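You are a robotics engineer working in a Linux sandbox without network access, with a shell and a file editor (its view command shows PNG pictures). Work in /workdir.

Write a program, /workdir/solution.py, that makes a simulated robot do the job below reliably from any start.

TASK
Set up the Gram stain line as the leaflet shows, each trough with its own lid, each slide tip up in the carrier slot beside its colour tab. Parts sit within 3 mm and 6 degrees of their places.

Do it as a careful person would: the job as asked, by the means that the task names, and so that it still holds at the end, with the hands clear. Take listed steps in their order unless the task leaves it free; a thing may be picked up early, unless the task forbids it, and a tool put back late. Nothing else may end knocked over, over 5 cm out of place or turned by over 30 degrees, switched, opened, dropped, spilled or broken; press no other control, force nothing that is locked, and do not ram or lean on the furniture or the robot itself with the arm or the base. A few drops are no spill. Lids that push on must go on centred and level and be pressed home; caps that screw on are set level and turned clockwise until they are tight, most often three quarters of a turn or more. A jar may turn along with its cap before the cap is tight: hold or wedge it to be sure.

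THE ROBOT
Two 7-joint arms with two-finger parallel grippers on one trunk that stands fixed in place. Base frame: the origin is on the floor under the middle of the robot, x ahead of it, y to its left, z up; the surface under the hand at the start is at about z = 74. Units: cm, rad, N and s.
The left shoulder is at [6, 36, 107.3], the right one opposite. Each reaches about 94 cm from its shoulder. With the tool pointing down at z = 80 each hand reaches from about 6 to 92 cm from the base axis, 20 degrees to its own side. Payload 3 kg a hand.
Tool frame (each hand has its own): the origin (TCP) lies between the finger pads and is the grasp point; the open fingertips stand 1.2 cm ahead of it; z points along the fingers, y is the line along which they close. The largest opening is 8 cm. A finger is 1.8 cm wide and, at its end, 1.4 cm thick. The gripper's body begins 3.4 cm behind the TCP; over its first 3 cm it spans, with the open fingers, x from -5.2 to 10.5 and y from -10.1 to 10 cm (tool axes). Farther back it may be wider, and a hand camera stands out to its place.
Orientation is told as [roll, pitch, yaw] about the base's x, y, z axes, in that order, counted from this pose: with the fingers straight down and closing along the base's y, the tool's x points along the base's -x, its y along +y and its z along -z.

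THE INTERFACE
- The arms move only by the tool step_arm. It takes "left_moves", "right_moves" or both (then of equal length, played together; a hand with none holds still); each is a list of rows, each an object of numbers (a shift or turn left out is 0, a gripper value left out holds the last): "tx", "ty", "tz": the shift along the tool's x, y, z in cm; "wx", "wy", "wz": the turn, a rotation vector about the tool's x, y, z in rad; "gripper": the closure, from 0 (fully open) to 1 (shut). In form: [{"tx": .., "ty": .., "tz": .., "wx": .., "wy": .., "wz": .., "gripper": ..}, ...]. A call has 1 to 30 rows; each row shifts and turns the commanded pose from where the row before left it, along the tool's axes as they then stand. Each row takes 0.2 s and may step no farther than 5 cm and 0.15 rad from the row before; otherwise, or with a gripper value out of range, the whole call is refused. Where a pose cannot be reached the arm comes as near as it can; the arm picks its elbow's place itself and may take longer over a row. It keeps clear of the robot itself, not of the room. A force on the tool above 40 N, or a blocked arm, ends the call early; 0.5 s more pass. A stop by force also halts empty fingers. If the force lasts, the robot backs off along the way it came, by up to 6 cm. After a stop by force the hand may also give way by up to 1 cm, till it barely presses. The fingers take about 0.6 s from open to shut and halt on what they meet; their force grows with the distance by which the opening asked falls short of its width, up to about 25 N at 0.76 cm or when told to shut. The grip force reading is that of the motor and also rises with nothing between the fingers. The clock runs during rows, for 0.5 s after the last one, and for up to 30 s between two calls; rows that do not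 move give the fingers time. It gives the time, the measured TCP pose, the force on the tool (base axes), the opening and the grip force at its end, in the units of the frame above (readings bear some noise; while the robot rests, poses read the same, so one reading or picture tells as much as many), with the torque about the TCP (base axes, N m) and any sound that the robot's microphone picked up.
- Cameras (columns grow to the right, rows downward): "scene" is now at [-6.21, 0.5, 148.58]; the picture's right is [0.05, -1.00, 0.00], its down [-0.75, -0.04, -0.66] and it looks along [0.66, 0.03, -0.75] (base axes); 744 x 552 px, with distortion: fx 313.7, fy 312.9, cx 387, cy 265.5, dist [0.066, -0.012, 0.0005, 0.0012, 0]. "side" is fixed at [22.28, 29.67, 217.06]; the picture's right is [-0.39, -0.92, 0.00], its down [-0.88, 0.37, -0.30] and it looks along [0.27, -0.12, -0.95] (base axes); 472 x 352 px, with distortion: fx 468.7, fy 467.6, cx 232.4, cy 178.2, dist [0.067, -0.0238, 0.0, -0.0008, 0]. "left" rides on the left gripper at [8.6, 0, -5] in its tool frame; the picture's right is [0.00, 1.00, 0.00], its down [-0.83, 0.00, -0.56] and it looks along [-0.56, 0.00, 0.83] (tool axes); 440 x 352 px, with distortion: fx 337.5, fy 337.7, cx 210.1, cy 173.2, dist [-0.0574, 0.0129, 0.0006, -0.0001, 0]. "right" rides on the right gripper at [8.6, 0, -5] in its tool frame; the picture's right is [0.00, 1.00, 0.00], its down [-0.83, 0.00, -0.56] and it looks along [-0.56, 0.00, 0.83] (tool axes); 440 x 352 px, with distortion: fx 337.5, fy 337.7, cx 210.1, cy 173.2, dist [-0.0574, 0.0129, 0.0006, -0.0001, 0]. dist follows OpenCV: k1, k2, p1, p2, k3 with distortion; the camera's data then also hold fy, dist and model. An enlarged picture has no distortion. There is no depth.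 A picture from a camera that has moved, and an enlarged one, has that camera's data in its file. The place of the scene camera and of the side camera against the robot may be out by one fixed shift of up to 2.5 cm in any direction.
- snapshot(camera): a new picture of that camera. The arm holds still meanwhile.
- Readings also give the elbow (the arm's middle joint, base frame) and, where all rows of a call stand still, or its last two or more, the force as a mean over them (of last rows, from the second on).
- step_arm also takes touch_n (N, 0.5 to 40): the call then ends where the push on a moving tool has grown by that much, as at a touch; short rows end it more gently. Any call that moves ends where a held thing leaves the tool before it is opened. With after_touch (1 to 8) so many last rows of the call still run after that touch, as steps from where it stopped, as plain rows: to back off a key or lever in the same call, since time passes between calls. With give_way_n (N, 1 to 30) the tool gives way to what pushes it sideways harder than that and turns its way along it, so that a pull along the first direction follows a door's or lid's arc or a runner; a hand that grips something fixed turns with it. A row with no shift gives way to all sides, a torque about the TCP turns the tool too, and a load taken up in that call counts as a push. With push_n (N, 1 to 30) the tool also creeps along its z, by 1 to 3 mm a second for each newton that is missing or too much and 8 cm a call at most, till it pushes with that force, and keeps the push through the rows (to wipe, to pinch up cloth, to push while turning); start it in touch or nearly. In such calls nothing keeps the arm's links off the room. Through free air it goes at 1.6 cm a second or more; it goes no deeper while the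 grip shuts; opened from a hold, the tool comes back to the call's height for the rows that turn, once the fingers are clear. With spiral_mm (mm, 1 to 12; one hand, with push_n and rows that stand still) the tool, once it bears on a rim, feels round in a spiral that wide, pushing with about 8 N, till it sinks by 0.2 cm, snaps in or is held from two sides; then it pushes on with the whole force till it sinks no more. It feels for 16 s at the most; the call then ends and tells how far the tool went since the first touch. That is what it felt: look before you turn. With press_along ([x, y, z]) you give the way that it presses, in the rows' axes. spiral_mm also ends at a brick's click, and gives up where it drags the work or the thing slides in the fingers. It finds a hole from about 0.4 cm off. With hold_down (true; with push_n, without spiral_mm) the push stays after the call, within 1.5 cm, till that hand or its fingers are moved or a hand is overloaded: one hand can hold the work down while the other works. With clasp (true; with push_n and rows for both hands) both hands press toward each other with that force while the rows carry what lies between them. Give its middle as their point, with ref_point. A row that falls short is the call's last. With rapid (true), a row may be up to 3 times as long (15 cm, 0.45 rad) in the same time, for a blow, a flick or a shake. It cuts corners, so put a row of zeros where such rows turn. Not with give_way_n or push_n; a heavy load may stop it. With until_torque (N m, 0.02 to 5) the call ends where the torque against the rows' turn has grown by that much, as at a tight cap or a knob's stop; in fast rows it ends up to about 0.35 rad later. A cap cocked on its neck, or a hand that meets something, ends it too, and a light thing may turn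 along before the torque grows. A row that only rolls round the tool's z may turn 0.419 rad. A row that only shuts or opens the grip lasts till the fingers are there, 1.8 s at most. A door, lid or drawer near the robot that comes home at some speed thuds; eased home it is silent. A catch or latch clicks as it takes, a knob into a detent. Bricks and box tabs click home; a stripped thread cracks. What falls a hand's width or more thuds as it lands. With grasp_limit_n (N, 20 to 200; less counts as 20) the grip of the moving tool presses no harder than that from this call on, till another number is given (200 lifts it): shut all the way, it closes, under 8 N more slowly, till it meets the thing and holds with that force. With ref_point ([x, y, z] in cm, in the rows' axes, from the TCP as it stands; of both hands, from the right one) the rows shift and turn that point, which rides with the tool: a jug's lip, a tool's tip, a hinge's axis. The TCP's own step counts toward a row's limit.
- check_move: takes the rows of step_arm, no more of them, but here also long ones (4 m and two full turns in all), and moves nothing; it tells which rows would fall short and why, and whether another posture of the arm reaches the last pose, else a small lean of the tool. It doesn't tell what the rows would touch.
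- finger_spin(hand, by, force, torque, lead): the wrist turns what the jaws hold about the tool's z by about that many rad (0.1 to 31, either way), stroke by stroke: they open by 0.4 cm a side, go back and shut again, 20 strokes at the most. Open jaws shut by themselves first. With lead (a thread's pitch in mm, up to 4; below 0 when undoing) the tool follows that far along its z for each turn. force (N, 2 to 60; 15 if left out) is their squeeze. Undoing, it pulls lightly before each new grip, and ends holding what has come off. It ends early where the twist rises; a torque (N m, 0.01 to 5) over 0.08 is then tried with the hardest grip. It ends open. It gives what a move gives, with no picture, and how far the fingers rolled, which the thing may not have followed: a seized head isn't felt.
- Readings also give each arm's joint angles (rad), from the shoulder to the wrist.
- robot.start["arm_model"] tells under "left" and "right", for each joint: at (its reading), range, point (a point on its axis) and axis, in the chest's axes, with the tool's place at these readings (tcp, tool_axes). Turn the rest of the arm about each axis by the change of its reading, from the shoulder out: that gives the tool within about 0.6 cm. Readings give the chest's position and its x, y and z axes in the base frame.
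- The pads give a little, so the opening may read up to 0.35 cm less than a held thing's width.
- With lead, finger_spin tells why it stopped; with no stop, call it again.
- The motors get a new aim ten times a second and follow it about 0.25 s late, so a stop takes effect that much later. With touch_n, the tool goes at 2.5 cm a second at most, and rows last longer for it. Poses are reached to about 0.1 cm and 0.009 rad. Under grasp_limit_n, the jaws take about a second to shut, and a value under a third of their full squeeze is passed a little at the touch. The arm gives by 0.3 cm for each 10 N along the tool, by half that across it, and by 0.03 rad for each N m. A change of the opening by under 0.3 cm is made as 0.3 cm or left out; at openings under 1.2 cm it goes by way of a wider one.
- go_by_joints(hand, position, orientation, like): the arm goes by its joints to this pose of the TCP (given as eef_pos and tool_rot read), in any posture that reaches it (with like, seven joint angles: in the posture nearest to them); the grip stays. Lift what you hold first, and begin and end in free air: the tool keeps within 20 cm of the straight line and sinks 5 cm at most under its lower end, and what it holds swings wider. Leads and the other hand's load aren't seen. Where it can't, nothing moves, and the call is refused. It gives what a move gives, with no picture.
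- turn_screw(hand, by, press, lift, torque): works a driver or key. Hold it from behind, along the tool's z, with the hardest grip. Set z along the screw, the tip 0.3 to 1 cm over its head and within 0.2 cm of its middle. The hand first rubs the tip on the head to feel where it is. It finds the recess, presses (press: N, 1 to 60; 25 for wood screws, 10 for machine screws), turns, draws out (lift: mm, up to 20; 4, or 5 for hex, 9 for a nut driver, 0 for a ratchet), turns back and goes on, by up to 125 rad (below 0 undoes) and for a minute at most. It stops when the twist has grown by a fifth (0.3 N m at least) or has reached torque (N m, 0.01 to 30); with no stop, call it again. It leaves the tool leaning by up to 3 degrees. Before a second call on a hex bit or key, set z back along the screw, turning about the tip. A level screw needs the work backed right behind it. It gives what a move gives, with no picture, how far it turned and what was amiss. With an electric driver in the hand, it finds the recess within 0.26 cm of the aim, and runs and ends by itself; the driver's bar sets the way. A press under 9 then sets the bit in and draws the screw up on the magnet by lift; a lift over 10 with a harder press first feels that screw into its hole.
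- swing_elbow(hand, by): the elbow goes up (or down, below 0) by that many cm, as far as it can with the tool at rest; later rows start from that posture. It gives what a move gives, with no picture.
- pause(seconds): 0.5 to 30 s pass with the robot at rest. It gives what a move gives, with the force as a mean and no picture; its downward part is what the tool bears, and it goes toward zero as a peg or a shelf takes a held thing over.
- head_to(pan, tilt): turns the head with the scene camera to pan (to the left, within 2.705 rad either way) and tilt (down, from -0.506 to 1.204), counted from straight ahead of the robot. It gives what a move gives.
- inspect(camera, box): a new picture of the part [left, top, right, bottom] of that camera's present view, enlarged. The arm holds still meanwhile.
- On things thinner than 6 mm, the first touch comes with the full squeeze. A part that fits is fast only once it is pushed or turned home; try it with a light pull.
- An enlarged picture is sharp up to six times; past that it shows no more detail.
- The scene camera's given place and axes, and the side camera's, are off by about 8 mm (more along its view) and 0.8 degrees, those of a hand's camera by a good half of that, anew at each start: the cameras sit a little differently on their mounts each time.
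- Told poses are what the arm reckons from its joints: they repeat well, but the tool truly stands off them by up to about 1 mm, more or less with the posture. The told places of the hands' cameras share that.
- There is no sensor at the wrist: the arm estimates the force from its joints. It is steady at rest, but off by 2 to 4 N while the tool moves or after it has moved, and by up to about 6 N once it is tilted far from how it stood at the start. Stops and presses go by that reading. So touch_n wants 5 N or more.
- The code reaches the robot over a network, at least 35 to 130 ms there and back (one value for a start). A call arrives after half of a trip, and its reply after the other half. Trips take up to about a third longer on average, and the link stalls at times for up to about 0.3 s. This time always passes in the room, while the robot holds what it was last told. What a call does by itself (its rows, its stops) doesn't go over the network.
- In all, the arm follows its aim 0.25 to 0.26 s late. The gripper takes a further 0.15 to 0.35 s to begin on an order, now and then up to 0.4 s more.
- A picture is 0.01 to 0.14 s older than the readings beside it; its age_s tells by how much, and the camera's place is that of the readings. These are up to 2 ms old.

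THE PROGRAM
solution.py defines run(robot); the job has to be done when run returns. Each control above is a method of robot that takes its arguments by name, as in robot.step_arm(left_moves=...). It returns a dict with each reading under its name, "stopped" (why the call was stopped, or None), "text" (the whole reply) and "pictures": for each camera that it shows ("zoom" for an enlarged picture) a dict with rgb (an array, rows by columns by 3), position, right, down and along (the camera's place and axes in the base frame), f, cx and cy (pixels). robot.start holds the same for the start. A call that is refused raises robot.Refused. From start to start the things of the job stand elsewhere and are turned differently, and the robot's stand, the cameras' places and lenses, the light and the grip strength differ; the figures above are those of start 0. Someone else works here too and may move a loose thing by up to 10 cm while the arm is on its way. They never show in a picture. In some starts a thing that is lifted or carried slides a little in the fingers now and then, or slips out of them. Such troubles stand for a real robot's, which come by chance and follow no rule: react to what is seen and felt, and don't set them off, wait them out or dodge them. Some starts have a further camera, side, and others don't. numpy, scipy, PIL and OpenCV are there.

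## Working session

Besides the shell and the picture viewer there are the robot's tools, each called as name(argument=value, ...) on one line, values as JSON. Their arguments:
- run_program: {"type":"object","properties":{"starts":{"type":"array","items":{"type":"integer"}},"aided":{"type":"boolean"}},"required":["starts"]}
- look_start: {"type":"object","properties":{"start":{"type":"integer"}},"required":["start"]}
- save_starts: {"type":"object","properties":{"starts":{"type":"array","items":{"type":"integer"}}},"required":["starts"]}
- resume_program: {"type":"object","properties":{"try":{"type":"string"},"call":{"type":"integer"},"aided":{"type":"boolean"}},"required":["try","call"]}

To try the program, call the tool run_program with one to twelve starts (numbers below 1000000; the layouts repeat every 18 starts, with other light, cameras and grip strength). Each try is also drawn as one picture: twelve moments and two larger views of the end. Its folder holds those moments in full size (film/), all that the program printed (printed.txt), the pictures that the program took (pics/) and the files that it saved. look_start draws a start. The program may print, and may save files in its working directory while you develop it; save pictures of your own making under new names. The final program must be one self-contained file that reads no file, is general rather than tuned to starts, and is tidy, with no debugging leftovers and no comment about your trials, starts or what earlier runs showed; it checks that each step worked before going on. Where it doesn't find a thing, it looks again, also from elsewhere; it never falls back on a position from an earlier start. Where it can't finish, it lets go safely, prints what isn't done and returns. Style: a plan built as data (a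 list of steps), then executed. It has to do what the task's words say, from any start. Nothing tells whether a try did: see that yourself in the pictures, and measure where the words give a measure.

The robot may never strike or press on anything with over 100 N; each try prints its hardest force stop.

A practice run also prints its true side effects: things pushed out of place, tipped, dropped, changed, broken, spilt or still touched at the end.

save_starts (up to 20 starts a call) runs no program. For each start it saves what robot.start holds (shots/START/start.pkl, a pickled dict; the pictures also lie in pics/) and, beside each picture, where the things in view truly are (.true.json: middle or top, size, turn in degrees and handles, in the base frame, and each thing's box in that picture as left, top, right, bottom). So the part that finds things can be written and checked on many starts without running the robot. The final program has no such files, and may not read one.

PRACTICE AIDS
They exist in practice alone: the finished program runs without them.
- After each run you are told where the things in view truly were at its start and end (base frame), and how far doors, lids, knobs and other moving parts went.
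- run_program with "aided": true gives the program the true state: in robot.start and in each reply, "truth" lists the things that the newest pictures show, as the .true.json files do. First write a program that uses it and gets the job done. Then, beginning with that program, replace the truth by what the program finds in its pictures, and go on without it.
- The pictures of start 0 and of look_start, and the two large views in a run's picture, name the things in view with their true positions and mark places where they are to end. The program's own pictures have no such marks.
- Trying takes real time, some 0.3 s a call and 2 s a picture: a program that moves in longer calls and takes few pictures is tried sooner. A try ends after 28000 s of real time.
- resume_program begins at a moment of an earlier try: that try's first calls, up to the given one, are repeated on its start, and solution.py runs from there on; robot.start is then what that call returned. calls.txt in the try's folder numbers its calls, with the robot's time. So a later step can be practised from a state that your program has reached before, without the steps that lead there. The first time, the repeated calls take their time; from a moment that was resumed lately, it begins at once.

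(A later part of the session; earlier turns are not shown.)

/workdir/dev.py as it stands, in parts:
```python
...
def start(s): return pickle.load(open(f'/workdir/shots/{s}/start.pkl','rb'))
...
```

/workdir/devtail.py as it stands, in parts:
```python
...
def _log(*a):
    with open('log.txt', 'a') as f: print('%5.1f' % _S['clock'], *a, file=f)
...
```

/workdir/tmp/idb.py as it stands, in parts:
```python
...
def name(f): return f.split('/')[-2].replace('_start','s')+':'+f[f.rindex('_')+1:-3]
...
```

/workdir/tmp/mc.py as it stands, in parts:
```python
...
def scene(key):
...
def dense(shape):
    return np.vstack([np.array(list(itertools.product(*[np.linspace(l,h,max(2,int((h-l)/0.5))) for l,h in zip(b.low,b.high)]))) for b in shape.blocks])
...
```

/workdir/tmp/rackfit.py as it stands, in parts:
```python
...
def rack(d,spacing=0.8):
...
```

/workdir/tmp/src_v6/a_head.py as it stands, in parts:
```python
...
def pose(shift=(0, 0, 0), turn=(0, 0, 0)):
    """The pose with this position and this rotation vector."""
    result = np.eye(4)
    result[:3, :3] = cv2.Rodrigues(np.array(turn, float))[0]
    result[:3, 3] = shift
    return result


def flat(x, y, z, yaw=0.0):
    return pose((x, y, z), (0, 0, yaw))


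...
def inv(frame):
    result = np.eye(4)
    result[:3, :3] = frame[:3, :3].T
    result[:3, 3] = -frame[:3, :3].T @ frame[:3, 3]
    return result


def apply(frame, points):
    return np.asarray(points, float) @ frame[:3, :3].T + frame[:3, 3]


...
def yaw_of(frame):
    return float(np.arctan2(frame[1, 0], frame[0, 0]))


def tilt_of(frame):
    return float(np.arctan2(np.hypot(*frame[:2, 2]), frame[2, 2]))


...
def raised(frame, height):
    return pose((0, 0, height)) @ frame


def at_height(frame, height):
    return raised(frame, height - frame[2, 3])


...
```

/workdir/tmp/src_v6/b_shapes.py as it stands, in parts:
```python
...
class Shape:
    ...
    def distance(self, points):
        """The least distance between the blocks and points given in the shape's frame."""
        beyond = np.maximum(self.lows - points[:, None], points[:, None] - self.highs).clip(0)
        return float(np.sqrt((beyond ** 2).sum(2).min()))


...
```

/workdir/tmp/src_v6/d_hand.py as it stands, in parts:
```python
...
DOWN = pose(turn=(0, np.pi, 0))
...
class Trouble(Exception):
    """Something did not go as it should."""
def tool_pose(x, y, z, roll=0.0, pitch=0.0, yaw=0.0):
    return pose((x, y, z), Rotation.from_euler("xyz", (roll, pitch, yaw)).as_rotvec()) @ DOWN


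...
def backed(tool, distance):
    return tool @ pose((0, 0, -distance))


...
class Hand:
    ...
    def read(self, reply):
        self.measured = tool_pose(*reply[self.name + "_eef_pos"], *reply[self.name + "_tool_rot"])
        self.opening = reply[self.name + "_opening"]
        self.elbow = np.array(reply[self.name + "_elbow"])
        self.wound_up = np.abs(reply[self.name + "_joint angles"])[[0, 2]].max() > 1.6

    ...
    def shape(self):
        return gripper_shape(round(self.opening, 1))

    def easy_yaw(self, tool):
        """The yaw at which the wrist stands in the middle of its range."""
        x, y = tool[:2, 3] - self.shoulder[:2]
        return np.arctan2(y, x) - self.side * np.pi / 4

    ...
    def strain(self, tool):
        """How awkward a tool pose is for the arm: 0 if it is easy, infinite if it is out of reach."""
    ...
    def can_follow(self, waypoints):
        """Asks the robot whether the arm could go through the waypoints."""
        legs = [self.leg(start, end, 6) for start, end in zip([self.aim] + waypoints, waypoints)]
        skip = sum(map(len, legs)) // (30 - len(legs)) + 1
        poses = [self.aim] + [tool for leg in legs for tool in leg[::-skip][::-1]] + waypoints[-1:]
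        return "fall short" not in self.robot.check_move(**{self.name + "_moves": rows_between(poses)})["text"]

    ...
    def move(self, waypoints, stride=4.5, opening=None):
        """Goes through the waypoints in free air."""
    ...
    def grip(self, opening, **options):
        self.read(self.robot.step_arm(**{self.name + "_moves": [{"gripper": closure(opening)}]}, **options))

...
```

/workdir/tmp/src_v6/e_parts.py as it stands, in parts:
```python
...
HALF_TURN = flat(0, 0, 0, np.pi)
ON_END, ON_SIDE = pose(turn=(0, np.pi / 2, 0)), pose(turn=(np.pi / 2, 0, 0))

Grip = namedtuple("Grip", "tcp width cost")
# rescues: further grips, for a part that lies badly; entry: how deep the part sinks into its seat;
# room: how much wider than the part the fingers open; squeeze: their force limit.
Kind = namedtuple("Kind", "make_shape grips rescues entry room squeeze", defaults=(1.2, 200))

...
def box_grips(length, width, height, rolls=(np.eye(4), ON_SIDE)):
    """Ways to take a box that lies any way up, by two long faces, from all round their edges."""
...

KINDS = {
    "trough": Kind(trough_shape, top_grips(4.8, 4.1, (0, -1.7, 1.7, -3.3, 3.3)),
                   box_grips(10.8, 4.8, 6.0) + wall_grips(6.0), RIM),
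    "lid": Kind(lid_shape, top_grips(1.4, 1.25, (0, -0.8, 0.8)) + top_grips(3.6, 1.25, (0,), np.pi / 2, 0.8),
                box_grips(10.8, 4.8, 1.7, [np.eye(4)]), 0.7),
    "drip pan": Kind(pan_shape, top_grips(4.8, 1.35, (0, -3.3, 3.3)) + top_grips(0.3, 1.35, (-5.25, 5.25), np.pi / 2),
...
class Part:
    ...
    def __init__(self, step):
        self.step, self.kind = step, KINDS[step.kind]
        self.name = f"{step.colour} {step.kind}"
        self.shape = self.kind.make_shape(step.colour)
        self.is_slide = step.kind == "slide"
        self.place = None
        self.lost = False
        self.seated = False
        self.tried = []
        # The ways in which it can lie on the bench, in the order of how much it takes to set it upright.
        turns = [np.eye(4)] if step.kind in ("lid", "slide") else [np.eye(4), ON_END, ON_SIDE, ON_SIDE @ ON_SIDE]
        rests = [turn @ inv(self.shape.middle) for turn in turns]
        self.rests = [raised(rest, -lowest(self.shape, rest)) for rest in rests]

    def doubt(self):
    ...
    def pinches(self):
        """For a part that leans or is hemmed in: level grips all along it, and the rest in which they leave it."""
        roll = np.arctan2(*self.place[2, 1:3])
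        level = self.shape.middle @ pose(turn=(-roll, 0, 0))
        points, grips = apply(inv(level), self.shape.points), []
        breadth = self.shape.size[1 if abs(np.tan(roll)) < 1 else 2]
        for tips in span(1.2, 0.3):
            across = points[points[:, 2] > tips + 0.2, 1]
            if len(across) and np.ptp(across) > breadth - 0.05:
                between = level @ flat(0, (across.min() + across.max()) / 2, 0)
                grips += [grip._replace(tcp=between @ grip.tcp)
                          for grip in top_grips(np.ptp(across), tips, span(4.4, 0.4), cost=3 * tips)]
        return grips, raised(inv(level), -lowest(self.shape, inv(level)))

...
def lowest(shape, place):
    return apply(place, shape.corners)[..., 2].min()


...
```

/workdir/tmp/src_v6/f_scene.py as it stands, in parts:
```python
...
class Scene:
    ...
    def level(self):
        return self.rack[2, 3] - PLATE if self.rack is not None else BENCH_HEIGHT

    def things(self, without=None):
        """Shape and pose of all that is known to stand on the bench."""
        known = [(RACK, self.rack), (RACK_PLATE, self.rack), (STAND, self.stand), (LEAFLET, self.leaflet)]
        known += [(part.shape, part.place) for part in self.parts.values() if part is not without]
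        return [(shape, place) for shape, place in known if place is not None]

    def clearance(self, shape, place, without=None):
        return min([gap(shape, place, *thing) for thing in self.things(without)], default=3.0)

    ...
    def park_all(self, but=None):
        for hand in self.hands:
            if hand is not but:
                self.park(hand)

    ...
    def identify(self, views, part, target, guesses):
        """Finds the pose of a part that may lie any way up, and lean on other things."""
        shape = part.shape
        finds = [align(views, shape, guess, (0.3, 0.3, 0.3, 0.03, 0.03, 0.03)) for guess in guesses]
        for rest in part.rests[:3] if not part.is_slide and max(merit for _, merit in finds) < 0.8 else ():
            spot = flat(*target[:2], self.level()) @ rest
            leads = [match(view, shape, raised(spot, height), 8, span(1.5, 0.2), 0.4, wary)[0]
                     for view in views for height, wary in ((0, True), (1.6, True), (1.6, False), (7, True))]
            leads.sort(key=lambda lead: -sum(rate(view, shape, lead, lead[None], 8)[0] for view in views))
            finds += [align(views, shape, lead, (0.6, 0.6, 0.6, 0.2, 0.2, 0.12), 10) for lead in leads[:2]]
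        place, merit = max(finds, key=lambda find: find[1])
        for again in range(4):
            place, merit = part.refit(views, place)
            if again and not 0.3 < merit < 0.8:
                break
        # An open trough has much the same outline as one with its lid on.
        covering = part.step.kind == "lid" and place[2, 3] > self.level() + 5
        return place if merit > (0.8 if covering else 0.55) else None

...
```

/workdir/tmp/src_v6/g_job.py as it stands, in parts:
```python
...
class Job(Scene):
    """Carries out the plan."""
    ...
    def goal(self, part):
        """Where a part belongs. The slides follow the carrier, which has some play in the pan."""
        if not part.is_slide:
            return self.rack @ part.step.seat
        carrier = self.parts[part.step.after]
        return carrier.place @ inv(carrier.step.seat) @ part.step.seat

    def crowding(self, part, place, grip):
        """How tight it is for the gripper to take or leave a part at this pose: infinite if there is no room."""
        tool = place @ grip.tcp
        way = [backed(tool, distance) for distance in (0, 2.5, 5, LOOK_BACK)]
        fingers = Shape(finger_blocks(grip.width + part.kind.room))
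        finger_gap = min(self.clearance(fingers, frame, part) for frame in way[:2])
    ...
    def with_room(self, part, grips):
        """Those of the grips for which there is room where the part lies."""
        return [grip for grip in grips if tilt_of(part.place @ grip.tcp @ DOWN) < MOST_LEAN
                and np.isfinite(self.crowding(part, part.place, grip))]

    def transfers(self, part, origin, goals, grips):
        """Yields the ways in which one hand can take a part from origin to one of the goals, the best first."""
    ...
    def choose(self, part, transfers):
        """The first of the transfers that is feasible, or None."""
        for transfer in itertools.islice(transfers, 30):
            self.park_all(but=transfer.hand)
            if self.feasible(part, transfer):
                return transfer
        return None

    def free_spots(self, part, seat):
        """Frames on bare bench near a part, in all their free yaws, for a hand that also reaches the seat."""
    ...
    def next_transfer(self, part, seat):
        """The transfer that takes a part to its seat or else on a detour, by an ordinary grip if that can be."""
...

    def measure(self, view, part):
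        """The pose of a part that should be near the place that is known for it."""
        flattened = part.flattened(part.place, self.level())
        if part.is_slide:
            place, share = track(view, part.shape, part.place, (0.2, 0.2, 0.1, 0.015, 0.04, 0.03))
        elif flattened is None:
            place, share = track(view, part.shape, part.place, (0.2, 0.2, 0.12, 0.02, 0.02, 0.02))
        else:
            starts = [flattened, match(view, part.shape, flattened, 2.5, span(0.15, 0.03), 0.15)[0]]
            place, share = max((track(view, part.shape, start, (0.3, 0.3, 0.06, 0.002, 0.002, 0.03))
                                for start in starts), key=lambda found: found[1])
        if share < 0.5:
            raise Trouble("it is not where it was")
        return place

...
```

View /workdir/runs/031_start96/film.png

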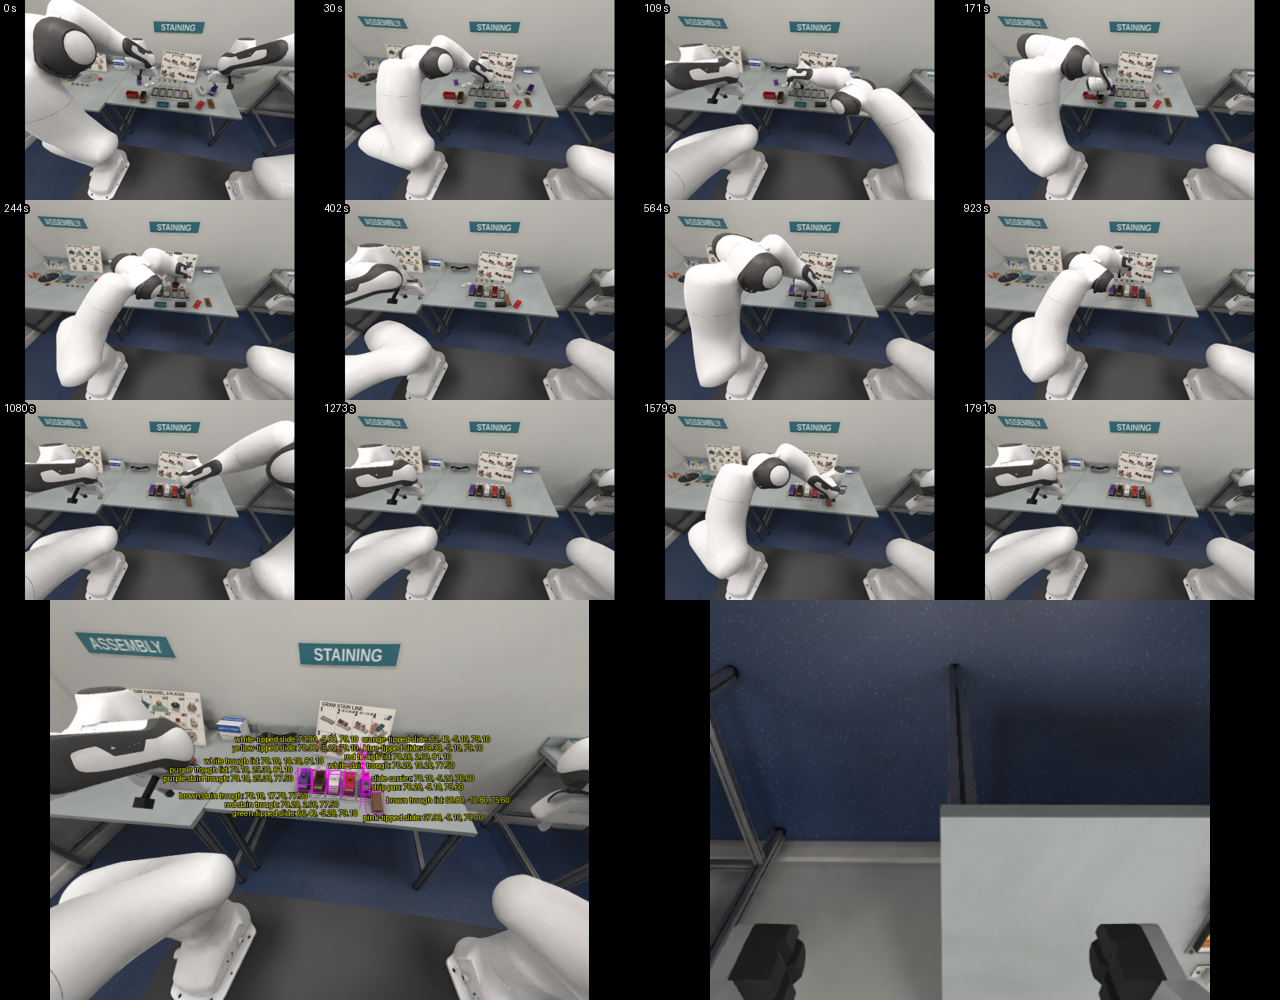

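```bash
cd /workdir; ls runs/031_start96/pics | grep png | tr '\n' ' ' | sed 's/.png//g; s/_right/r/g; s/_left/l/g; s/_zoom/Z/g'; echo; sed -n 105,135p runs/031_start96/calls.txt | tr '\n' ';'
```

```text
000l 000r 000_scene 000_side 005_scene 006Z 008_scene 011l 015l 018l 022l 025l 029l 034r 038r 041r 045r 048r 051Z 052Z 053Z 054Z 055Z 056Z 057Z 063r 067r 070r 072r 077r 084l 087l 091l 094l 099l 103l 105l 108l 112l 119r 123r 125r 127r 132r 139l 142l 144l 147l 151l 156l 159l 162l 164l 168l 175r 178r 185Z 188r 192r 196r 200r 205l 208l 212l 215l 219Z 220Z 221Z 224l 227l 231r 237l 240l 242l 244l 248l 255r 258r 260r 262r 267r 272l 275l 277l 281l 287Z 290l 294l 297l 300l 305l 308l 310l 313l 321Z 324l 327l 330l 333l 338l 341l 343l 345l 348l 350l 354l 357l 363r 367r 371Z 375r 378r 381r 385r 390r 393r 397Z 400r 403r 407r 410r 415r 418r 420r 422r 425r 429r 435l 438l 440l 442l 444l 448l 453l 456l 458l 460l 464l 468l 471l 473l 475l 480l 486r 489r 491r 493r 497r 502l 506l 508l 510l 514l 518l 521l 523l 525l 529l 532Z 533Z 537r 540r 543r 547r 552l 558Z 562r 565r 568r 572r 578l 585Z 589r 592r 596r 600r 606l 611Z 615r 618r 621r 625r 631l 638Z 641r 645r 649r 652r 658l 665Z 666Z 670r 673r 677r 681r 686l 693Z 697r 700r 703r 707r 712l 720Z 724r 727r 731r 735r 740l 747Z 751r 756r 759r 763r 768l 773Z 776r 780r 784r 788r 794l 799Z 
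105 212.5 s step_arm;106 212.7 s snapshot;107 216.5 s step_arm;108 217.5 s step_arm;109 219.5 s step_arm;110 219.7 s snapshot;111 225.9 s step_arm;112 227.1 s swing_elbow;113 227.5 s check_move;114 231.3 s step_arm;115 231.6 s check_move;116 231.7 s snapshot;117 236.3 s step_arm;118 238.1 s step_arm;119 238.2 s snapshot;120 243.4 s step_arm;121 243.6 s snapshot;122 247.7 s step_arm;123 247.8 s snapshot;124 251.7 s step_arm;125 253.3 s step_arm;126 255.4 s step_arm;127 255.5 s snapshot;128 257.2 s check_move;129 260.8 s step_arm;130 261.5 s check_move;131 261.6 s snapshot;132 266.2 s step_arm;133 267.4 s step_arm;134 267.6 s snapshot;135 272.0 s step_arm;
```

```bash
cd /workdir && ./py -c "
import cv2,numpy as np
ns=['185_zoom','188_right','192_right','200_right','537_right','552_left']
ims=[]
for n in ns:
    im=cv2.imread('runs/031_start96/pics/%s.png'%n); im=cv2.resize(im,(440,352)); cv2.putText(im,n,(5,20),0,0.6,(0,255,255),2); ims.append(im)
cv2.imwrite('tmp/m0.png',np.vstack([np.hstack(ims[:3]),np.hstack(ims[3:])]))
"; sed -n 136,170p runs/031_start96/calls.txt | tr '\n' ';'
```

```text
136 272.1 s snapshot;137 273.6 s step_arm;138 273.8 s snapshot;139 277.4 s step_arm;140 278.7 s step_arm;141 280.7 s step_arm;142 280.8 s snapshot;143 285.4 s step_arm;144 286.9 s swing_elbow;145 287.6 s check_move;146 291.3 s step_arm;147 292.0 s check_move;148 292.1 s snapshot;149 297.3 s step_arm;150 298.5 s step_arm;151 298.6 s snapshot;152 303.6 s step_arm;153 304.6 s step_arm;154 306.6 s step_arm;155 310.9 s step_arm;156 312.8 s swing_elbow;157 312.9 s inspect;158 313.3 s check_move;159 317.0 s step_arm;160 317.1 s snapshot;161 317.2 s check_move;162 320.7 s step_arm;163 320.8 s snapshot;164 320.9 s check_move;165 324.6 s step_arm;166 326.0 s swing_elbow;167 326.1 s snapshot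;168 326.2 s check_move;169 329.7 s step_arm;170 331.0 s swing_elbow;
```

View /workdir/tmp/m0.png

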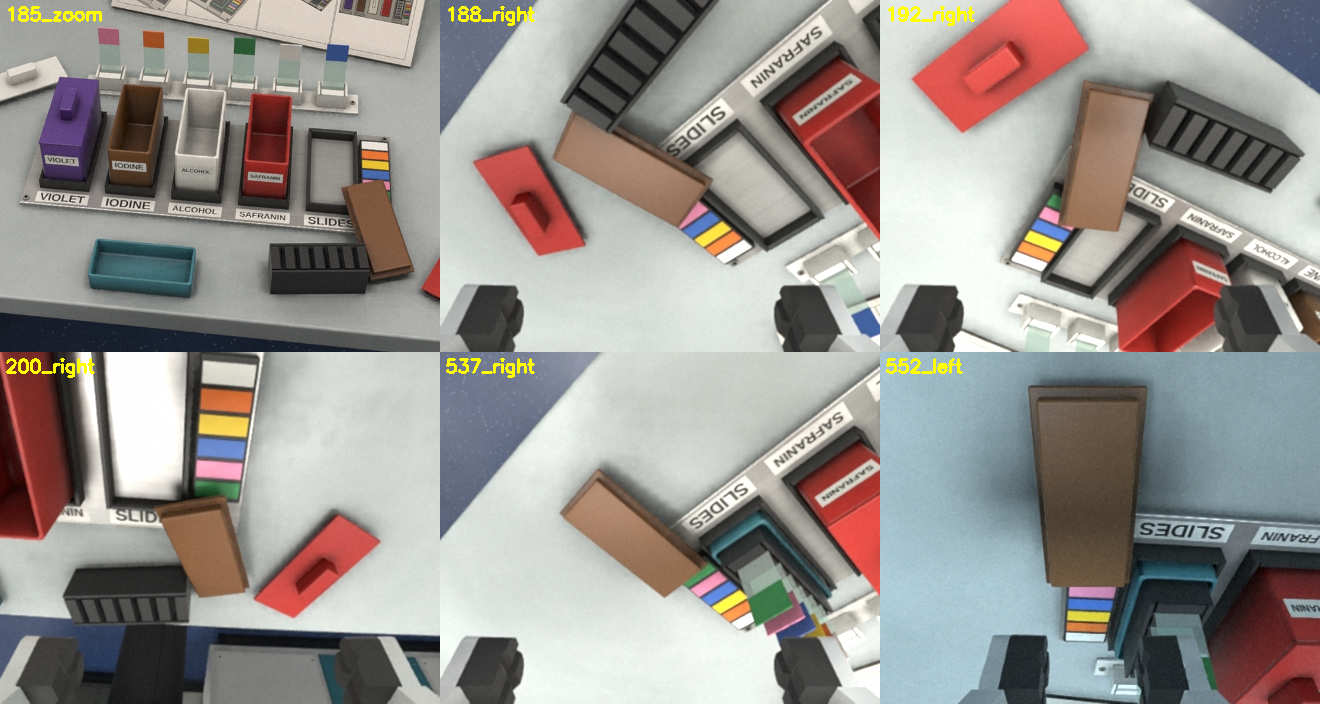

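```bash
cd /workdir && sed -n 82,125p devtail.py | cut -c1-260; grep -n "^def \|^class " src/c_vision.py; sed -n '/^def align/,/^def read_colours/p' src/c_vision.py | head -90
```

```text
_wrap(Job, 'release', lambda s, r, h, p: (_pp(p.place), _true(p)))
CHAOS = 0
if CHAOS:
    _carry = Job.carry
    def carry(self, hand, goal):
        part = hand.load; rng = _S.setdefault('rng', np.random.default_rng(int(abs(self.robot.start['left_eef_pos'][0]) * 1000)))
        if not hasattr(part, 'dropped') and not part.is_slide:
            part.dropped = True
            if rng.random() < {'trough': .6, 'lid': .25, 'drip pan': .6, 'carrier': .9}[part.step.kind]:
                a, b = self.route(hand, hand.aim, goal @ inv(hand.held), hand.load, hand.held)
                d = np.linalg.norm(a[:2, 3] - b[:2, 3]); f = min(rng.uniform(2, 16) / d, .85)
                ca, cb = hand.coordinates(a), hand.coordinates(b)
                c = ca + f * (cb - ca); c[2] += 1; c[3:5] += rng.uniform(-1, 1, 2) * (.45, .2) * (part.step.kind != 'lid'); e = c + (cb - ca) * min(7 / d, 1 - f) * (1, 1, 0, 0, 0, 1)
                hand.move([a, leaning_pose(c)], 3.5)
                try: hand.play(hand.leg(hand.aim, leaning_pose(e), 3.5) + [leaning_pose(e)], opening=min(8, hand.opening + 1.5))
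                except Trouble: pass
                hand.grip(0)
                _log('CHAOS', part.name); raise Trouble('dropped on purpose')
        return _carry(self, hand, goal)
    Job.carry = carry
    _plan = make_plan
    _do = Job.do_step
    def do_step(self, part):
        if part.is_slide: part.seated = True; part.shape = Shape([block(.01, .01, 0, .01)] + slide_shape('blue').blocks) if 0 else part.shape
        else: _do(self, part)
    Job.do_step = do_step
_run = run
def run(robot):
    _pk.dump(robot.start, open('rec.pk', 'wb'))
    try: _run(_Proxy(robot))
    except Exception: print(_tb.format_exc()); _log(_tb.format_exc())
    print('clock', _S['clock'], 'real %.0f' % (_tm.time() - _S['t0']), 'calls', _S['n'])
14:def likeness(rgb, colour):
35:def contrast(first, second):
40:def camera_pose(picture):
45:class View:
109:def match(view, shape, place, reach, yaws, cell=0.4, wary=True):
139:def outline(view, shape, place):
165:def edge_normals(view, line, seen):
174:def plausibility(line, inner, outer):
188:def rate(view, shape, place, trials, slack, most=120):
205:def narrow_down(views, shape, locate, spread, rounds=4):
217:def find_edges(view, line, seen, reach):
237:def fit(sights, spread, reaches=(5, 3, 2), start=None):
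277:def settle(view, shape, place, spread, reaches=(4, 3, 2), pivot=None):
288:def track(view, shape, place, spread, pivot=None):
302:def displacement(view, shape, first, second):
309:def read_colours(view, patches, names):
317:def search(view, shape, places, reach, cell=0.5):
330:def align(views, shape, place, spread, rounds=0):
352:def unevenness(views, shape, place):
366:def line_up(view, carrier, place):
def align(views, shape, place, spread, rounds=0):
    """Fits a shape to several views, with a spread along the base's axes.

    Returns its pose and its merit: the share of the outline that fits, less if the colour within is wrong.
    """
    pivot = pose((place @ shape.middle)[:3, 3])
    offset = inv(pivot) @ place
    start = narrow_down(views, shape, lambda v: pivot @ nudge(v) @ offset, spread, rounds) if rounds else None
    values, shares = fit([(view, shape, lambda v, view=view: (view.pose, pivot @ nudge(v) @ offset)) for view in views],
                         spread, (8, 5, 3, 2), start)
    place = pivot @ nudge(values) @ offset
    worths = [outline(view, shape, place).worth.sum() + 1e-6 for view in views]
    body = shape.blocks[-1]
    points = apply(place, body.low + (body.high - body.low) * list(itertools.product((0.15, 0.4, 0.6, 0.85), repeat=3)))
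    fills = [0.5]
    for view in views:
        pixels = view.project(points)
        shown = view.contains(pixels) & ~view.hindrances(points, points, shape)[0]
        fills += list(likeness(view.sample(pixels, 1.0), shape.colour)[shown])
    return place, float(np.dot(shares, worths) / max(sum(worths), 40) * ramp(np.mean(fills), 0.1, 0.6))


def unevenness(views, shape, place):
    """How much detail the top face of a shape shows, as a mouth or slots do; None if it is not seen."""
    half = shape.size[:2] / 2 - 0.25
    points = apply(place, [(x, y, shape.size[2]) for x in span(half[0], 0.1) for y in span(half[1], 0.1)])
    results = []
    for view in views:
        pixels = view.project(points)
        shown = view.contains(pixels) & ~view.hindrances(points, points, shape)[0]
        if unit(view.pose[:3, 3] - points.mean(0)) @ place[:3, 2] > 0.3 and shown.mean() > 0.4:
            fine, coarse = (view.sample(pixels[shown], blur) for blur in (1.0, 2.4))
            results.append(contrast(fine, coarse).mean())
    return max(results, default=None)


def line_up(view, carrier, place):
    """Shifts and turns a carrier within its play till the dark chamfers inside both its walls lie where they show."""
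    moves = np.array(list(itertools.product(span(0.4, 0.02), span(0.04, 0.008))))
    trials = [place @ flat(0, y, 0, yaw) for y, yaw in moves]
    stripes = np.array([[[(x, side * (CHAMFER + aside), carrier.size[2]) for x in span(4.8, 0.15)] for side in (-1, 1)]
                        for aside in (0, -0.2, 0.2)])
    points = apply(place, stripes[0]).reshape(-1, 3)
    shown = view.contains(view.project(points)) & ~view.hindrances(points, points, carrier)[0]
    pixels = view.project(np.stack([apply(trial, stripes) for trial in trials], 1))
    dark, inner, outer = view.sample(pixels, 0.8).mean(-1)
    darkness = (1 - dark / np.minimum(inner, outer).clip(0.05)).clip(-0.3, 0.3) * shown.reshape(2, -1).all(0)
    return trials[(darkness.mean(2).min(1) - moves ** 2 @ (0.02, 4)).argmax()]
```

```bash
cd /workdir && sed -n 80,216p src/c_vision.py; sed -n 317,328p src/c_vision.py
```

```text
            self.blurred[blur] = cv2.GaussianBlur(self.rgb, (0, 0), blur)
        spots = np.asarray(pixels, np.float32).reshape(-1, 2)
        padded = np.resize(spots, (len(spots) // 1024 + 1, 1024, 2))
        values = cv2.remap(self.blurred[blur], padded, None, cv2.INTER_LINEAR, borderMode=cv2.BORDER_REPLICATE)
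        return values.reshape(-1, 3)[:len(spots)].reshape(pixels.shape[:-1] + (3,))

    def hindrances(self, points, beside, owner):
        """Which points on a shape's edges lie behind other known things, and which have one of its colour beside."""
        hidden, merged = np.zeros((2, len(points)), bool)
        for shape, place in self.things:
            if shape is not owner:
                local = inv(place)
                eye = apply(local, self.pose[:3, 3])
                hidden |= shape.cast(eye, apply(local, points), 0.08)[0] < 0.985
                if shape.colour == owner.colour and shape is not RACK_PLATE:
                    merged |= shape.cast(eye, apply(local, beside))[0] < (9 if owner.creased else 1.06)
        return hidden, merged

    def silhouette(self, shape, place, level, middle, half, cell):
        """A map of the level plane round `middle`, with ones where the shape covers it as seen from the camera."""
        eye, corners = self.pose[:3, 3], apply(place, shape.corners)
        spots = eye[:2] + (corners[..., :2] - eye[:2]) * (eye[2] - level) / np.maximum(eye[2] - corners[..., 2:], 1)
        count = int(round(half / cell))
        mask = np.zeros((2 * count + 1, 2 * count + 1), np.uint8)
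        for polygon in ((spots - middle)[..., ::-1] / cell + count).clip(-9999, 9999):
            cv2.fillConvexPoly(mask, cv2.convexHull((16 * polygon).astype(np.int32)), 1, shift=4)
        return mask


def match(view, shape, place, reach, yaws, cell=0.4, wary=True):
    """Shifts a shape by up to `reach` and turns it by each yaw till its colour fills its silhouette and ends there.

    If wary, it leaves out known things of that colour. Returns the best pose and its score, which is 1 at the most.
    """
    colour, middle, level = shape.colour, place[:2, 3], place[2, 3]
    eye, top = view.pose[:3, 3], apply(place, shape.corners)[..., 2].max()
    stretch = max(1, (eye[2] - level) / max(eye[2] - top, 5))
    half = stretch * np.linalg.norm(apply(place, shape.corners)[..., :2] - middle, axis=-1).max() + 3 * cell
    half = cell * np.ceil((half + (stretch - 1) * np.linalg.norm(middle - eye[:2])) / cell)
    axis = span(reach + half, cell)
    ground = np.stack(np.broadcast_arrays(middle[0] + axis[:, None], middle[1] + axis, level), -1)
    pixels = view.project(ground)
    blur = max(0.6, 0.3 * cell / view.pixel_size(place[:3, 3]))
    fill = (likeness(view.sample(pixels, blur), colour) * view.contains(pixels, 0)).astype(np.float32)
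    for other, other_place in view.things if wary else ():
        if other is not shape and (colour in other.colours or other is LEAFLET):
            fill *= 1 - view.silhouette(other, other_place, level, middle, axis[-1], cell)
    best = (place, 0.0)
    for yaw in yaws if fill.sum() * cell ** 2 > 12 else ():
        turned = pose(place[:3, 3]) @ pose(turn=(0, 0, yaw)) @ pose(turn=turn_of(place))
        inside = view.silhouette(shape, turned, level, middle, half, cell)
        band = cv2.dilate(inside, np.ones((5, 5), np.uint8)) - inside
        scores = cv2.matchTemplate(fill, (inside / inside.sum() - band / band.sum()).astype(np.float32), cv2.TM_CCORR)
        if scores.max() > best[1]:
            shift = (np.array(np.unravel_index(scores.argmax(), scores.shape)) - len(scores) // 2) * cell
            best = (pose((*shift, 0)) @ turned, float(scores.max()))
    return best


def outline(view, shape, place):
    """The points of a shape's edges that show in this view, in the shape's frame."""
    eye = apply(inv(place), view.pose[:3, 3])
    rays = unit(shape.points - eye)
    facing = np.array([(rays * shape.firsts).sum(1), (rays * shape.seconds).sum(1)])
    creased = shape.creased and view.pixel_size(place[:3, 3]) < 0.1
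    creases = creased & (facing < -0.15).all(0) & (shape.radii < 0.2) & (shape.tints == shape.colour)
    keep = np.flatnonzero(creases | (facing.prod(0) < 0))
    corners, alongs, radii = shape.points[keep], shape.alongs[keep], shape.radii[keep, None]
    creases, colours, away = creases[keep], shape.tints[keep], shape.firsts[keep] + shape.seconds[keep]
    outwards = unit(np.cross(alongs, rays[keep]))
    outwards *= np.where((outwards * away).sum(1, keepdims=True) < 0, -1, 1)
    beside = corners + outwards * max(0.04, 2 * view.pixel_size(place[:3, 3]))
    reach, struck = shape.cast(eye, beside)
    covered = shape.cast(eye, corners, -0.04)[0] < 0.995
    points = corners + radii * (np.where(creases[:, None], unit(away), outwards) - away)
    world = apply(place, points)
    hidden, merged = view.hindrances(world, apply(place, beside), shape)
    faint = creases | merged | np.isfinite(reach) & (shape.colours[struck] == colours)
    shown = ~covered & ~hidden & view.contains(view.project(world)) & (creased | ~faint)
    # The points of one edge err together, so that a long edge counts no more than eight points do.
    edges = shape.edges[keep]
    worth = np.where(faint, 0.3, 1) / np.maximum(((edges == edges[:, None]) & shown).sum(1) / 8, 1)
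    return Outline(*(field[shown] for field in (points, alongs, outwards, colours, faint, worth)))


def edge_normals(view, line, seen):
    """The pixels of an outline and the unit vectors in the picture that point out of it."""
    pixels = view.project(line.points, seen)
    along = unit(view.project(line.points + 0.02 * line.alongs, seen) - pixels)
    normals = along[:, ::-1] * [1, -1]
    outward = view.project(line.points + 0.02 * line.outwards, seen) - pixels
    return pixels, normals * np.where((normals * outward).sum(1) < 0, -1, 1)[:, None]


def plausibility(line, inner, outer):
    """How far what is seen on the two sides of an outline suits the colours that should lie there."""
    result = np.zeros(inner.shape[:-1], np.float32)
    for colour in set(line.colours):
        own = line.colours == colour
        within, beyond = likeness(inner[own], colour), likeness(outer[own], colour)
        doubt = {"white": 0.5, "glass": 0.0}.get(colour, 0.85)
        if colour == "black":
            doubt *= ramp(outer[own].mean(-1) / (inner[own].mean(-1) + 0.02), 1.5, 1.15)
        result[own] = np.where(line.faint[own, None], 0.1 + 0.45 * (within + beyond),
                               (0.1 + 0.9 * within) * (1 - doubt * beyond))
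    return result


def rate(view, shape, place, trials, slack, most=120):
    """Rates trial poses near `place` from 0 to 1, by the edges found within `slack` pixels of their outline."""
    line = outline(view, shape, place)
    if len(line.points) < 8:
        return np.zeros(len(trials))
    line = Outline(*(field[::len(line.points) // most + 1] for field in line))
    camera = inv(view.pose)
    normals = edge_normals(view, line, camera @ place)[1][:, None, :]
    moved = np.einsum("tij,nj->nti", trials[:, :3, :3], line.points) + trials[:, :3, 3]
    pixels = view.project(moved, camera)
    inner, outer = (view.sample(pixels + side * slack * normals, max(0.8, 0.45 * slack)) for side in (-1, 1))
    step = contrast(inner, outer)
    clear = np.where(np.isin(line.colours, ("white", "glass")) | line.faint, 0.08, 0.35)[:, None]
    evidence = step / (step + 0.3 * clear) * plausibility(line, inner, outer)
    return line.worth @ (evidence * view.contains(pixels, 0)) / line.worth.sum()


def narrow_down(views, shape, locate, spread, rounds=4):
    """A rough search for the parameters, expected within `spread` of zero, that `locate` turns into a shape's pose."""
    random = np.random.default_rng(0)
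    best = np.zeros(len(spread))
    for width, slack in zip(np.geomspace(1.2, 0.6 / rounds, rounds), np.geomspace(7 + rounds / 2, 3, rounds)):
        trials = np.vstack([best, best + width * np.asarray(spread) * random.standard_normal((300, len(spread)))])
        places = np.array([locate(trial) for trial in trials])
        scores = np.mean([rate(view, shape, places[0], places, slack) for view in views], 0)
        best = trials[(scores - 0.004 * ((trials / np.maximum(spread, 1e-6)) ** 2).sum(1)).argmax()]
    return best


def search(view, shape, places, reach, cell=0.5):
    """Looks for a shape within `reach` of the poses, turned any way. Returns the best pose and its merit."""
    half_turn = np.arange(12) * np.pi / 12
    leads = sorted((match(view, shape, place, reach, half_turn, cell) for place in places), key=lambda m: -m[1])
    best = (None, 0.0)
    for place, score in leads[:3]:
        if score > 0.25:
            place, score = match(view, shape, place, 1.5, span(0.2, 0.04), 0.25)
            place, share = settle(view, shape, place, (0.4, 0.4, 0, 0, 0, 0.05), (6, 4, 2))
            best = max(best, (place, score * share), key=lambda m: m[1])
    return best
```

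```bash
cd /workdir && python - <<'EOF'
p='src/e_parts.py'; s=open(p).read()
s=s.replace('''KINDS = {
''','''def knob_grips():
    """Ways to take a lid by the ends of its knob, from one long side."""
    return [Grip(side @ pose((0, y, 2.2), (np.pi / 2, 0, 0)) @ tool_pose(0, 0, 0, yaw=np.pi / 2), 3.6, 3 - y)
            for y in (-0.6, -1.0, -1.25, -1.45) for side in (np.eye(4), HALF_TURN)]


KINDS = {
''')
s=s.replace("box_grips(10.8, 4.8, 1.7, [np.eye(4)]), 0.7),","box_grips(10.8, 4.8, 1.7, [np.eye(4)]) + knob_grips(), 0.7),")
s=s.replace('''        rests = [turn @ inv(self.shape.middle) for turn in turns]
        self.rests = [raised(rest, -lowest(self.shape, rest)) for rest in rests]
''','''        self.rests = [self.grounded(turn @ inv(self.shape.middle)) for turn in turns]
        # The postures in which it is looked for, and the brinks from which it tips upright when it is let go.
        self.postures, self.brinks = self.rests[:3], []
        if step.kind == "lid":
            self.postures += [self.grounded(turn @ inv(self.shape.middle)) for turn in LID_ON_BACK]
            self.brinks = [self.grounded(brink) for brink in LID_BRINKS]

    def grounded(self, place):
        return raised(place, -lowest(self.shape, place))
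''')
s=s.replace("        return grips, raised(inv(level), -lowest(self.shape, inv(level)))","        return grips, self.grounded(inv(level))")
s=s.replace('''ON_END, ON_SIDE = pose(turn=(0, np.pi / 2, 0)), pose(turn=(np.pi / 2, 0, 0))
''','''ON_END, ON_SIDE = pose(turn=(0, np.pi / 2, 0)), pose(turn=(np.pi / 2, 0, 0))
# An overturned lid lies on its knob, or on that and a long edge. One hand can turn it only as far as onto an edge.
LID_ON_BACK = [pose(turn=(roll, 0, 0)) for roll in (np.pi, 2.39, -2.39)]
LID_BRINKS = [pose(edge, turn) @ inv(pose(edge)) for edge, turn in (
    ((0, -2.4, 0), (0.9, 0, 0)), ((5.4, 0, 0), (0, 1.05, 0)), ((5.4, 0, 0), (0, 1.31, 0)))]
''')
open(p,'w').write(s)
p='src/f_scene.py'; s=open(p).read()
s=s.replace("for rest in part.rests[:3] if not part.is_slide and max","for rest in part.postures if not part.is_slide and max")
open(p,'w').write(s)
p='src/g_job.py'; s=open(p).read()
a=s.index("        if not part.is_slide:\n            grips, rest = part.pinches()"); b=s.index("    def measure(self")
s=s[:a]+'''        if not part.is_slide:
            spots, (pinches, as_it_lies) = self.free_spots(part, seat), part.pinches()
            for grips, rests in ((part.kind.rescues, part.brinks), (pinches, [as_it_lies])):
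                goals = [spot @ rest for spot in spots for rest in rests]
                transfer = self.choose(part, self.transfers(part, part.place, goals, self.with_room(part, grips)))
                if transfer:
                    return transfer
        raise Trouble("no hand can take it to its place")

'''+s[b:]
open(p,'w').write(s)
EOF
cat > tmp/mc3.py <<'EOF'
from tmp.mc import *
def one3(seed):
    rng=np.random.default_rng(seed); j,part=scene(('lid','brown')); pts=dense(part.shape)
    dx=rng.choice([-25,-15,-5,0,5]); j.rack=pose((dx,0,0))@j.rack; j.stand=pose((dx,0,0))@j.stand
    for p in j.parts.values():
        if p.place is not None: p.place=pose((dx,0,0))@p.place
    while True:
        n=rng.choice([1,2,3],p=[.5,.25,.25]); pl=at_height(j.rack@flat(rng.uniform(-16,8),rng.uniform(-32,32),0,rng.uniform(-np.pi,np.pi)),74)@part.postures[n]
        c=min(s.distance(apply(inv(p)@pl,pts)) for s,p in j.things(part))
        if 0.02<c<6: break
    part.place=pl; t=time.process_time(); q=inv(j.rack)@pl@part.shape.middle; out='%d dx%d n%d %s yaw %.0f gap %.1f:'%(seed,dx,n,q[:2,3].round(0),np.degrees(yaw_of(q)),c)
    for k in range(3):
        try: tr=j.next_transfer(part,j.goal(part))
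        except Trouble: out+=' NONE'; break
        out+=' | %s w%.1f lean %.2f>%.2f tilt %.0f'%(tr.hand.name[0],tr.grip.width,tilt_of(part.place@tr.grip.tcp@DOWN),tilt_of(tr.goal@tr.grip.tcp@DOWN),np.degrees(tilt_of(tr.goal)))
        if tilt_of(tr.goal)<1.4: break
        part.place=tr.goal
    return out+' (%.0fs)'%(time.process_time()-t)
if __name__=='__main__':
    with Pool(2) as P:
        for r in P.map(one3,range(int(sys.argv[1])),1): print(r)
EOF
export OMP_NUM_THREADS=1 OPENBLAS_NUM_THREADS=1; time ./py tmp/mc3.py 40
```

```text
Still running in the background as job /tmp/bash_jobs.1000/62bbf070163e (pid 10779).
```

```bash
cd /workdir && cat > tmp/flip.py <<'EOF'
# test hook: every lid is let fall upside down once
_carry2 = Job.carry
def carry(self, hand, goal):
    part = hand.load; rng = _S.setdefault('rng', np.random.default_rng(int(abs(self.robot.start['right_eef_pos'][0]) * 1000) + SEED))
    if part.step.kind == 'lid' and not hasattr(part, 'flipped') and hand.opening < 2:
        for k in range(200):
            x, y = rng.uniform(-13, 4), rng.uniform(-30, 28)
            if x > -9 and -12 < y: continue
            mid = apply(self.rack, (x, y, 0))
            yaw = hand.easy_yaw(pose(mid)) + rng.uniform(-2.4, 2.4); lean = rng.uniform(1.6, 1.75)
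            up = tool_pose(mid[0], mid[1], self.level() + 22, 0, 0, yaw)
            over = up @ pose(turn=(0, lean, 0))
            if over[2, 0] < 0: over = up @ pose(turn=(0, -lean, 0))
            if (over @ hand.held)[2, 2] > -0.02: continue
            low = over
            while min(self.clearance(sh, raised(low, -.5) @ off, part) for sh, off in ((hand.shape(), np.eye(4)), (part.shape, hand.held))) > 1.5 and lowest(hand.shape(), low) > self.level() + 2.5 and lowest(part.shape, low @ hand.held) > self.level() + 2: low = raised(low, -.5)
            if low[2, 3] > self.level() + 12 or not np.isfinite(hand.strain(up)) or over[0, 2] < -0.1 or over[1, 2] * hand.side > 0.3: continue
            a = at_height(hand.aim, up[2, 3])
            if hand.can_follow([a, up, over, low, over, up]): break
        else: _log('NOFLIP'); part.flipped = True; return _carry2(self, hand, goal)
        part.flipped = True
        hand.move([a, up, over, low], 3.5)
        try: hand.grip(7)
        except Trouble: pass
        held, hand.held = hand.held, np.eye(4); spot = flat(*(low @ held)[:2, 3], self.level())
        hand.move([backed(low, 3) if low[2, 2] < 0 else low, over, up], 3.5); hand.load = None; part.place = spot
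        _log('CHAOS', part.name, mid); raise Trouble('dropped on purpose')
    return _carry2(self, hand, goal)
Job.carry = carry
_do2 = Job.do_step
def do_step(self, part):
    if part.step.kind not in ('trough', 'lid'): part.seated = True; part.place = part.place
    else: _do2(self, part)
Job.do_step = do_step
Job.review = lambda self: self.park_all()
EOF
sleep 240; cat /tmp/bash_jobs.1000/62bbf070163e/stdout /tmp/bash_jobs.1000/62bbf070163e/stderr
```

```text
(no output)
```

```bash
cat /tmp/bash_jobs.1000/62bbf070163e/stdout /tmp/bash_jobs.1000/62bbf070163e/stderr
```

```text
0 dx5 n3 [  4. -32.] yaw 129 gap 4.5: NONE (1s)
1 dx-5 n3 [-13.  29.] yaw -68 gap 5.6: NONE (1s)
2 dx5 n1 [  4. -26.] yaw 36 gap 0.5: | r w4.8 lean 0.00>0.00 tilt 180 | r w4.8 lean 0.00>0.00 tilt 180 | r w4.8 lean 0.00>0.00 tilt 180 (159s)
3 dx5 n2 [ 2. 29.] yaw -78 gap 5.1: NONE (0s)
4 dx0 n2 [  7. -27.] yaw 39 gap 2.3: NONE (1s)
5 dx0 n1 [ -6. -29.] yaw -162 gap 3.4: | r w4.8 lean 0.79>1.05 tilt 75 (2s)
6 dx-5 n1 [-15.  22.] yaw -177 gap 2.3: | l w4.8 lean 0.00>0.00 tilt 180 | l w4.8 lean 0.79>1.05 tilt 75 (93s)
7 dx5 n3 [-16.  21.] yaw 107 gap 4.4: NONE (1s)
8 dx0 n1 [-10. -16.] yaw -113 gap 0.3: | r w4.8 lean 0.10>0.10 tilt 180 | r w4.8 lean 0.00>0.00 tilt 180 | r w4.8 lean 0.00>0.00 tilt 180 (143s)
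9 dx-5 n1 [ -4. -28.] yaw -178 gap 3.5: | r w4.8 lean 0.79>1.05 tilt 75 (3s)
10 dx0 n3 [ 4. 28.] yaw -128 gap 4.5: NONE (1s)
11 dx-25 n1 [ -2. -30.] yaw -127 gap 2.6: | r w4.8 lean 0.00>0.00 tilt 180 | r w4.8 lean 0.00>0.00 tilt 180 | r w4.8 lean 0.00>0.00 tilt 180 (187s)
12 dx0 n3 [-11. -21.] yaw -54 gap 1.6: NONE (1s)
13 dx5 n3 [ -1. -32.] yaw 148 gap 5.3: NONE (1s)
14 dx-25 n2 [  2. -28.] yaw 53 gap 0.6: | r w3.6 lean 0.82>0.67 tilt 52 (1s)
15 dx5 n3 [ -8. -29.] yaw 26 gap 4.0: NONE (1s)
16 dx-5 n1 [-14. -10.] yaw 44 gap 1.3: | l w4.8 lean 0.79>1.05 tilt 75 (2s)
17 dx0 n3 [  4. -30.] yaw 24 gap 5.5: NONE (0s)
18 dx5 n2 [ -9. -27.] yaw 169 gap 3.8: NONE (0s)
19 dx-5 n3 [ -9. -28.] yaw -68 gap 3.7: NONE (1s)
20 dx5 n1 [-13.   1.] yaw -33 gap 1.2: | r w4.8 lean 0.79>1.05 tilt 75 (2s)
21 dx-15 n3 [ -6. -25.] yaw 165 gap 0.3: NONE (1s)
22 dx0 n1 [-14.  10.] yaw -15 gap 1.2: | r w4.8 lean 0.79>1.05 tilt 75 (2s)
23 dx-25 n2 [-13. -25.] yaw 55 gap 2.5: | r w3.6 lean 0.82>0.67 tilt 52 (1s)
24 dx-15 n2 [  2. -27.] yaw -12 gap 1.6: NONE (1s)
25 dx-5 n1 [ 2. 27.] yaw -53 gap 2.3: | l w4.8 lean 0.00>0.00 tilt 180 | l w4.8 lean 0.00>0.00 tilt 180 | l w4.8 lean 0.00>0.00 tilt 180 (183s)
26 dx5 n1 [-14.  14.] yaw 113 gap 2.6: | l w4.8 lean 0.00>0.00 tilt 180 | l w4.8 lean 0.00>0.00 tilt 180 | l w4.8 lean 0.00>0.00 tilt 180 (172s)
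27 dx-25 n1 [-13. -11.] yaw 155 gap 1.2: | l w4.8 lean 0.00>0.00 tilt 180 | l w4.8 lean 0.00>0.00 tilt 180 | l w4.8 lean 0.00>0.00 tilt 180 (312s)
28 dx0 n3 [  2. -30.] yaw -162 gap 4.4: NONE (1s)
29 dx5 n1 [-3. 30.] yaw -101 gap 5.2: | l w4.8 lean 0.79>1.05 tilt 75 (1s)
30 dx-25 n1 [-14.   6.] yaw 102 gap 2.8: NONE (56s)
31 dx-5 n1 [-15. -21.] yaw 172 gap 1.8: | r w4.8 lean 0.00>0.00 tilt 180 | r w4.8 lean 0.79>1.05 tilt 75 (107s)
32 dx5 n1 [-15. -17.] yaw 39 gap 1.9: | r w4.8 lean 0.00>0.00 tilt 180 | r w4.8 lean 0.00>0.00 tilt 180 | r w4.8 lean 0.00>0.00 tilt 180 (195s)
33 dx5 n2 [-10. -29.] yaw -139 gap 3.6: | r w3.6 lean 0.82>0.67 tilt 52 (1s)
34 dx-25 n3 [ 5. 26.] yaw 8 gap 3.6: NONE (1s)
35 dx-25 n1 [ 6. 29.] yaw -145 gap 4.7: | l w4.8 lean 0.79>1.05 tilt 75 (2s)
36 dx-15 n3 [-11. -14.] yaw -109 gap 1.2: NONE (1s)
37 dx-25 n2 [-14.  13.] yaw -65 gap 2.3: | l w3.6 lean 0.82>0.67 tilt 52 (1s)
38 dx-15 n1 [-13. -27.] yaw 85 gap 2.4: | r w4.8 lean 0.79>1.05 tilt 75 (1s)
39 dx5 n2 [-13. -12.] yaw 29 gap 0.8: NONE (1s)

real	15m16.696s
user	26m6.566s
sys	1m20.787s
```

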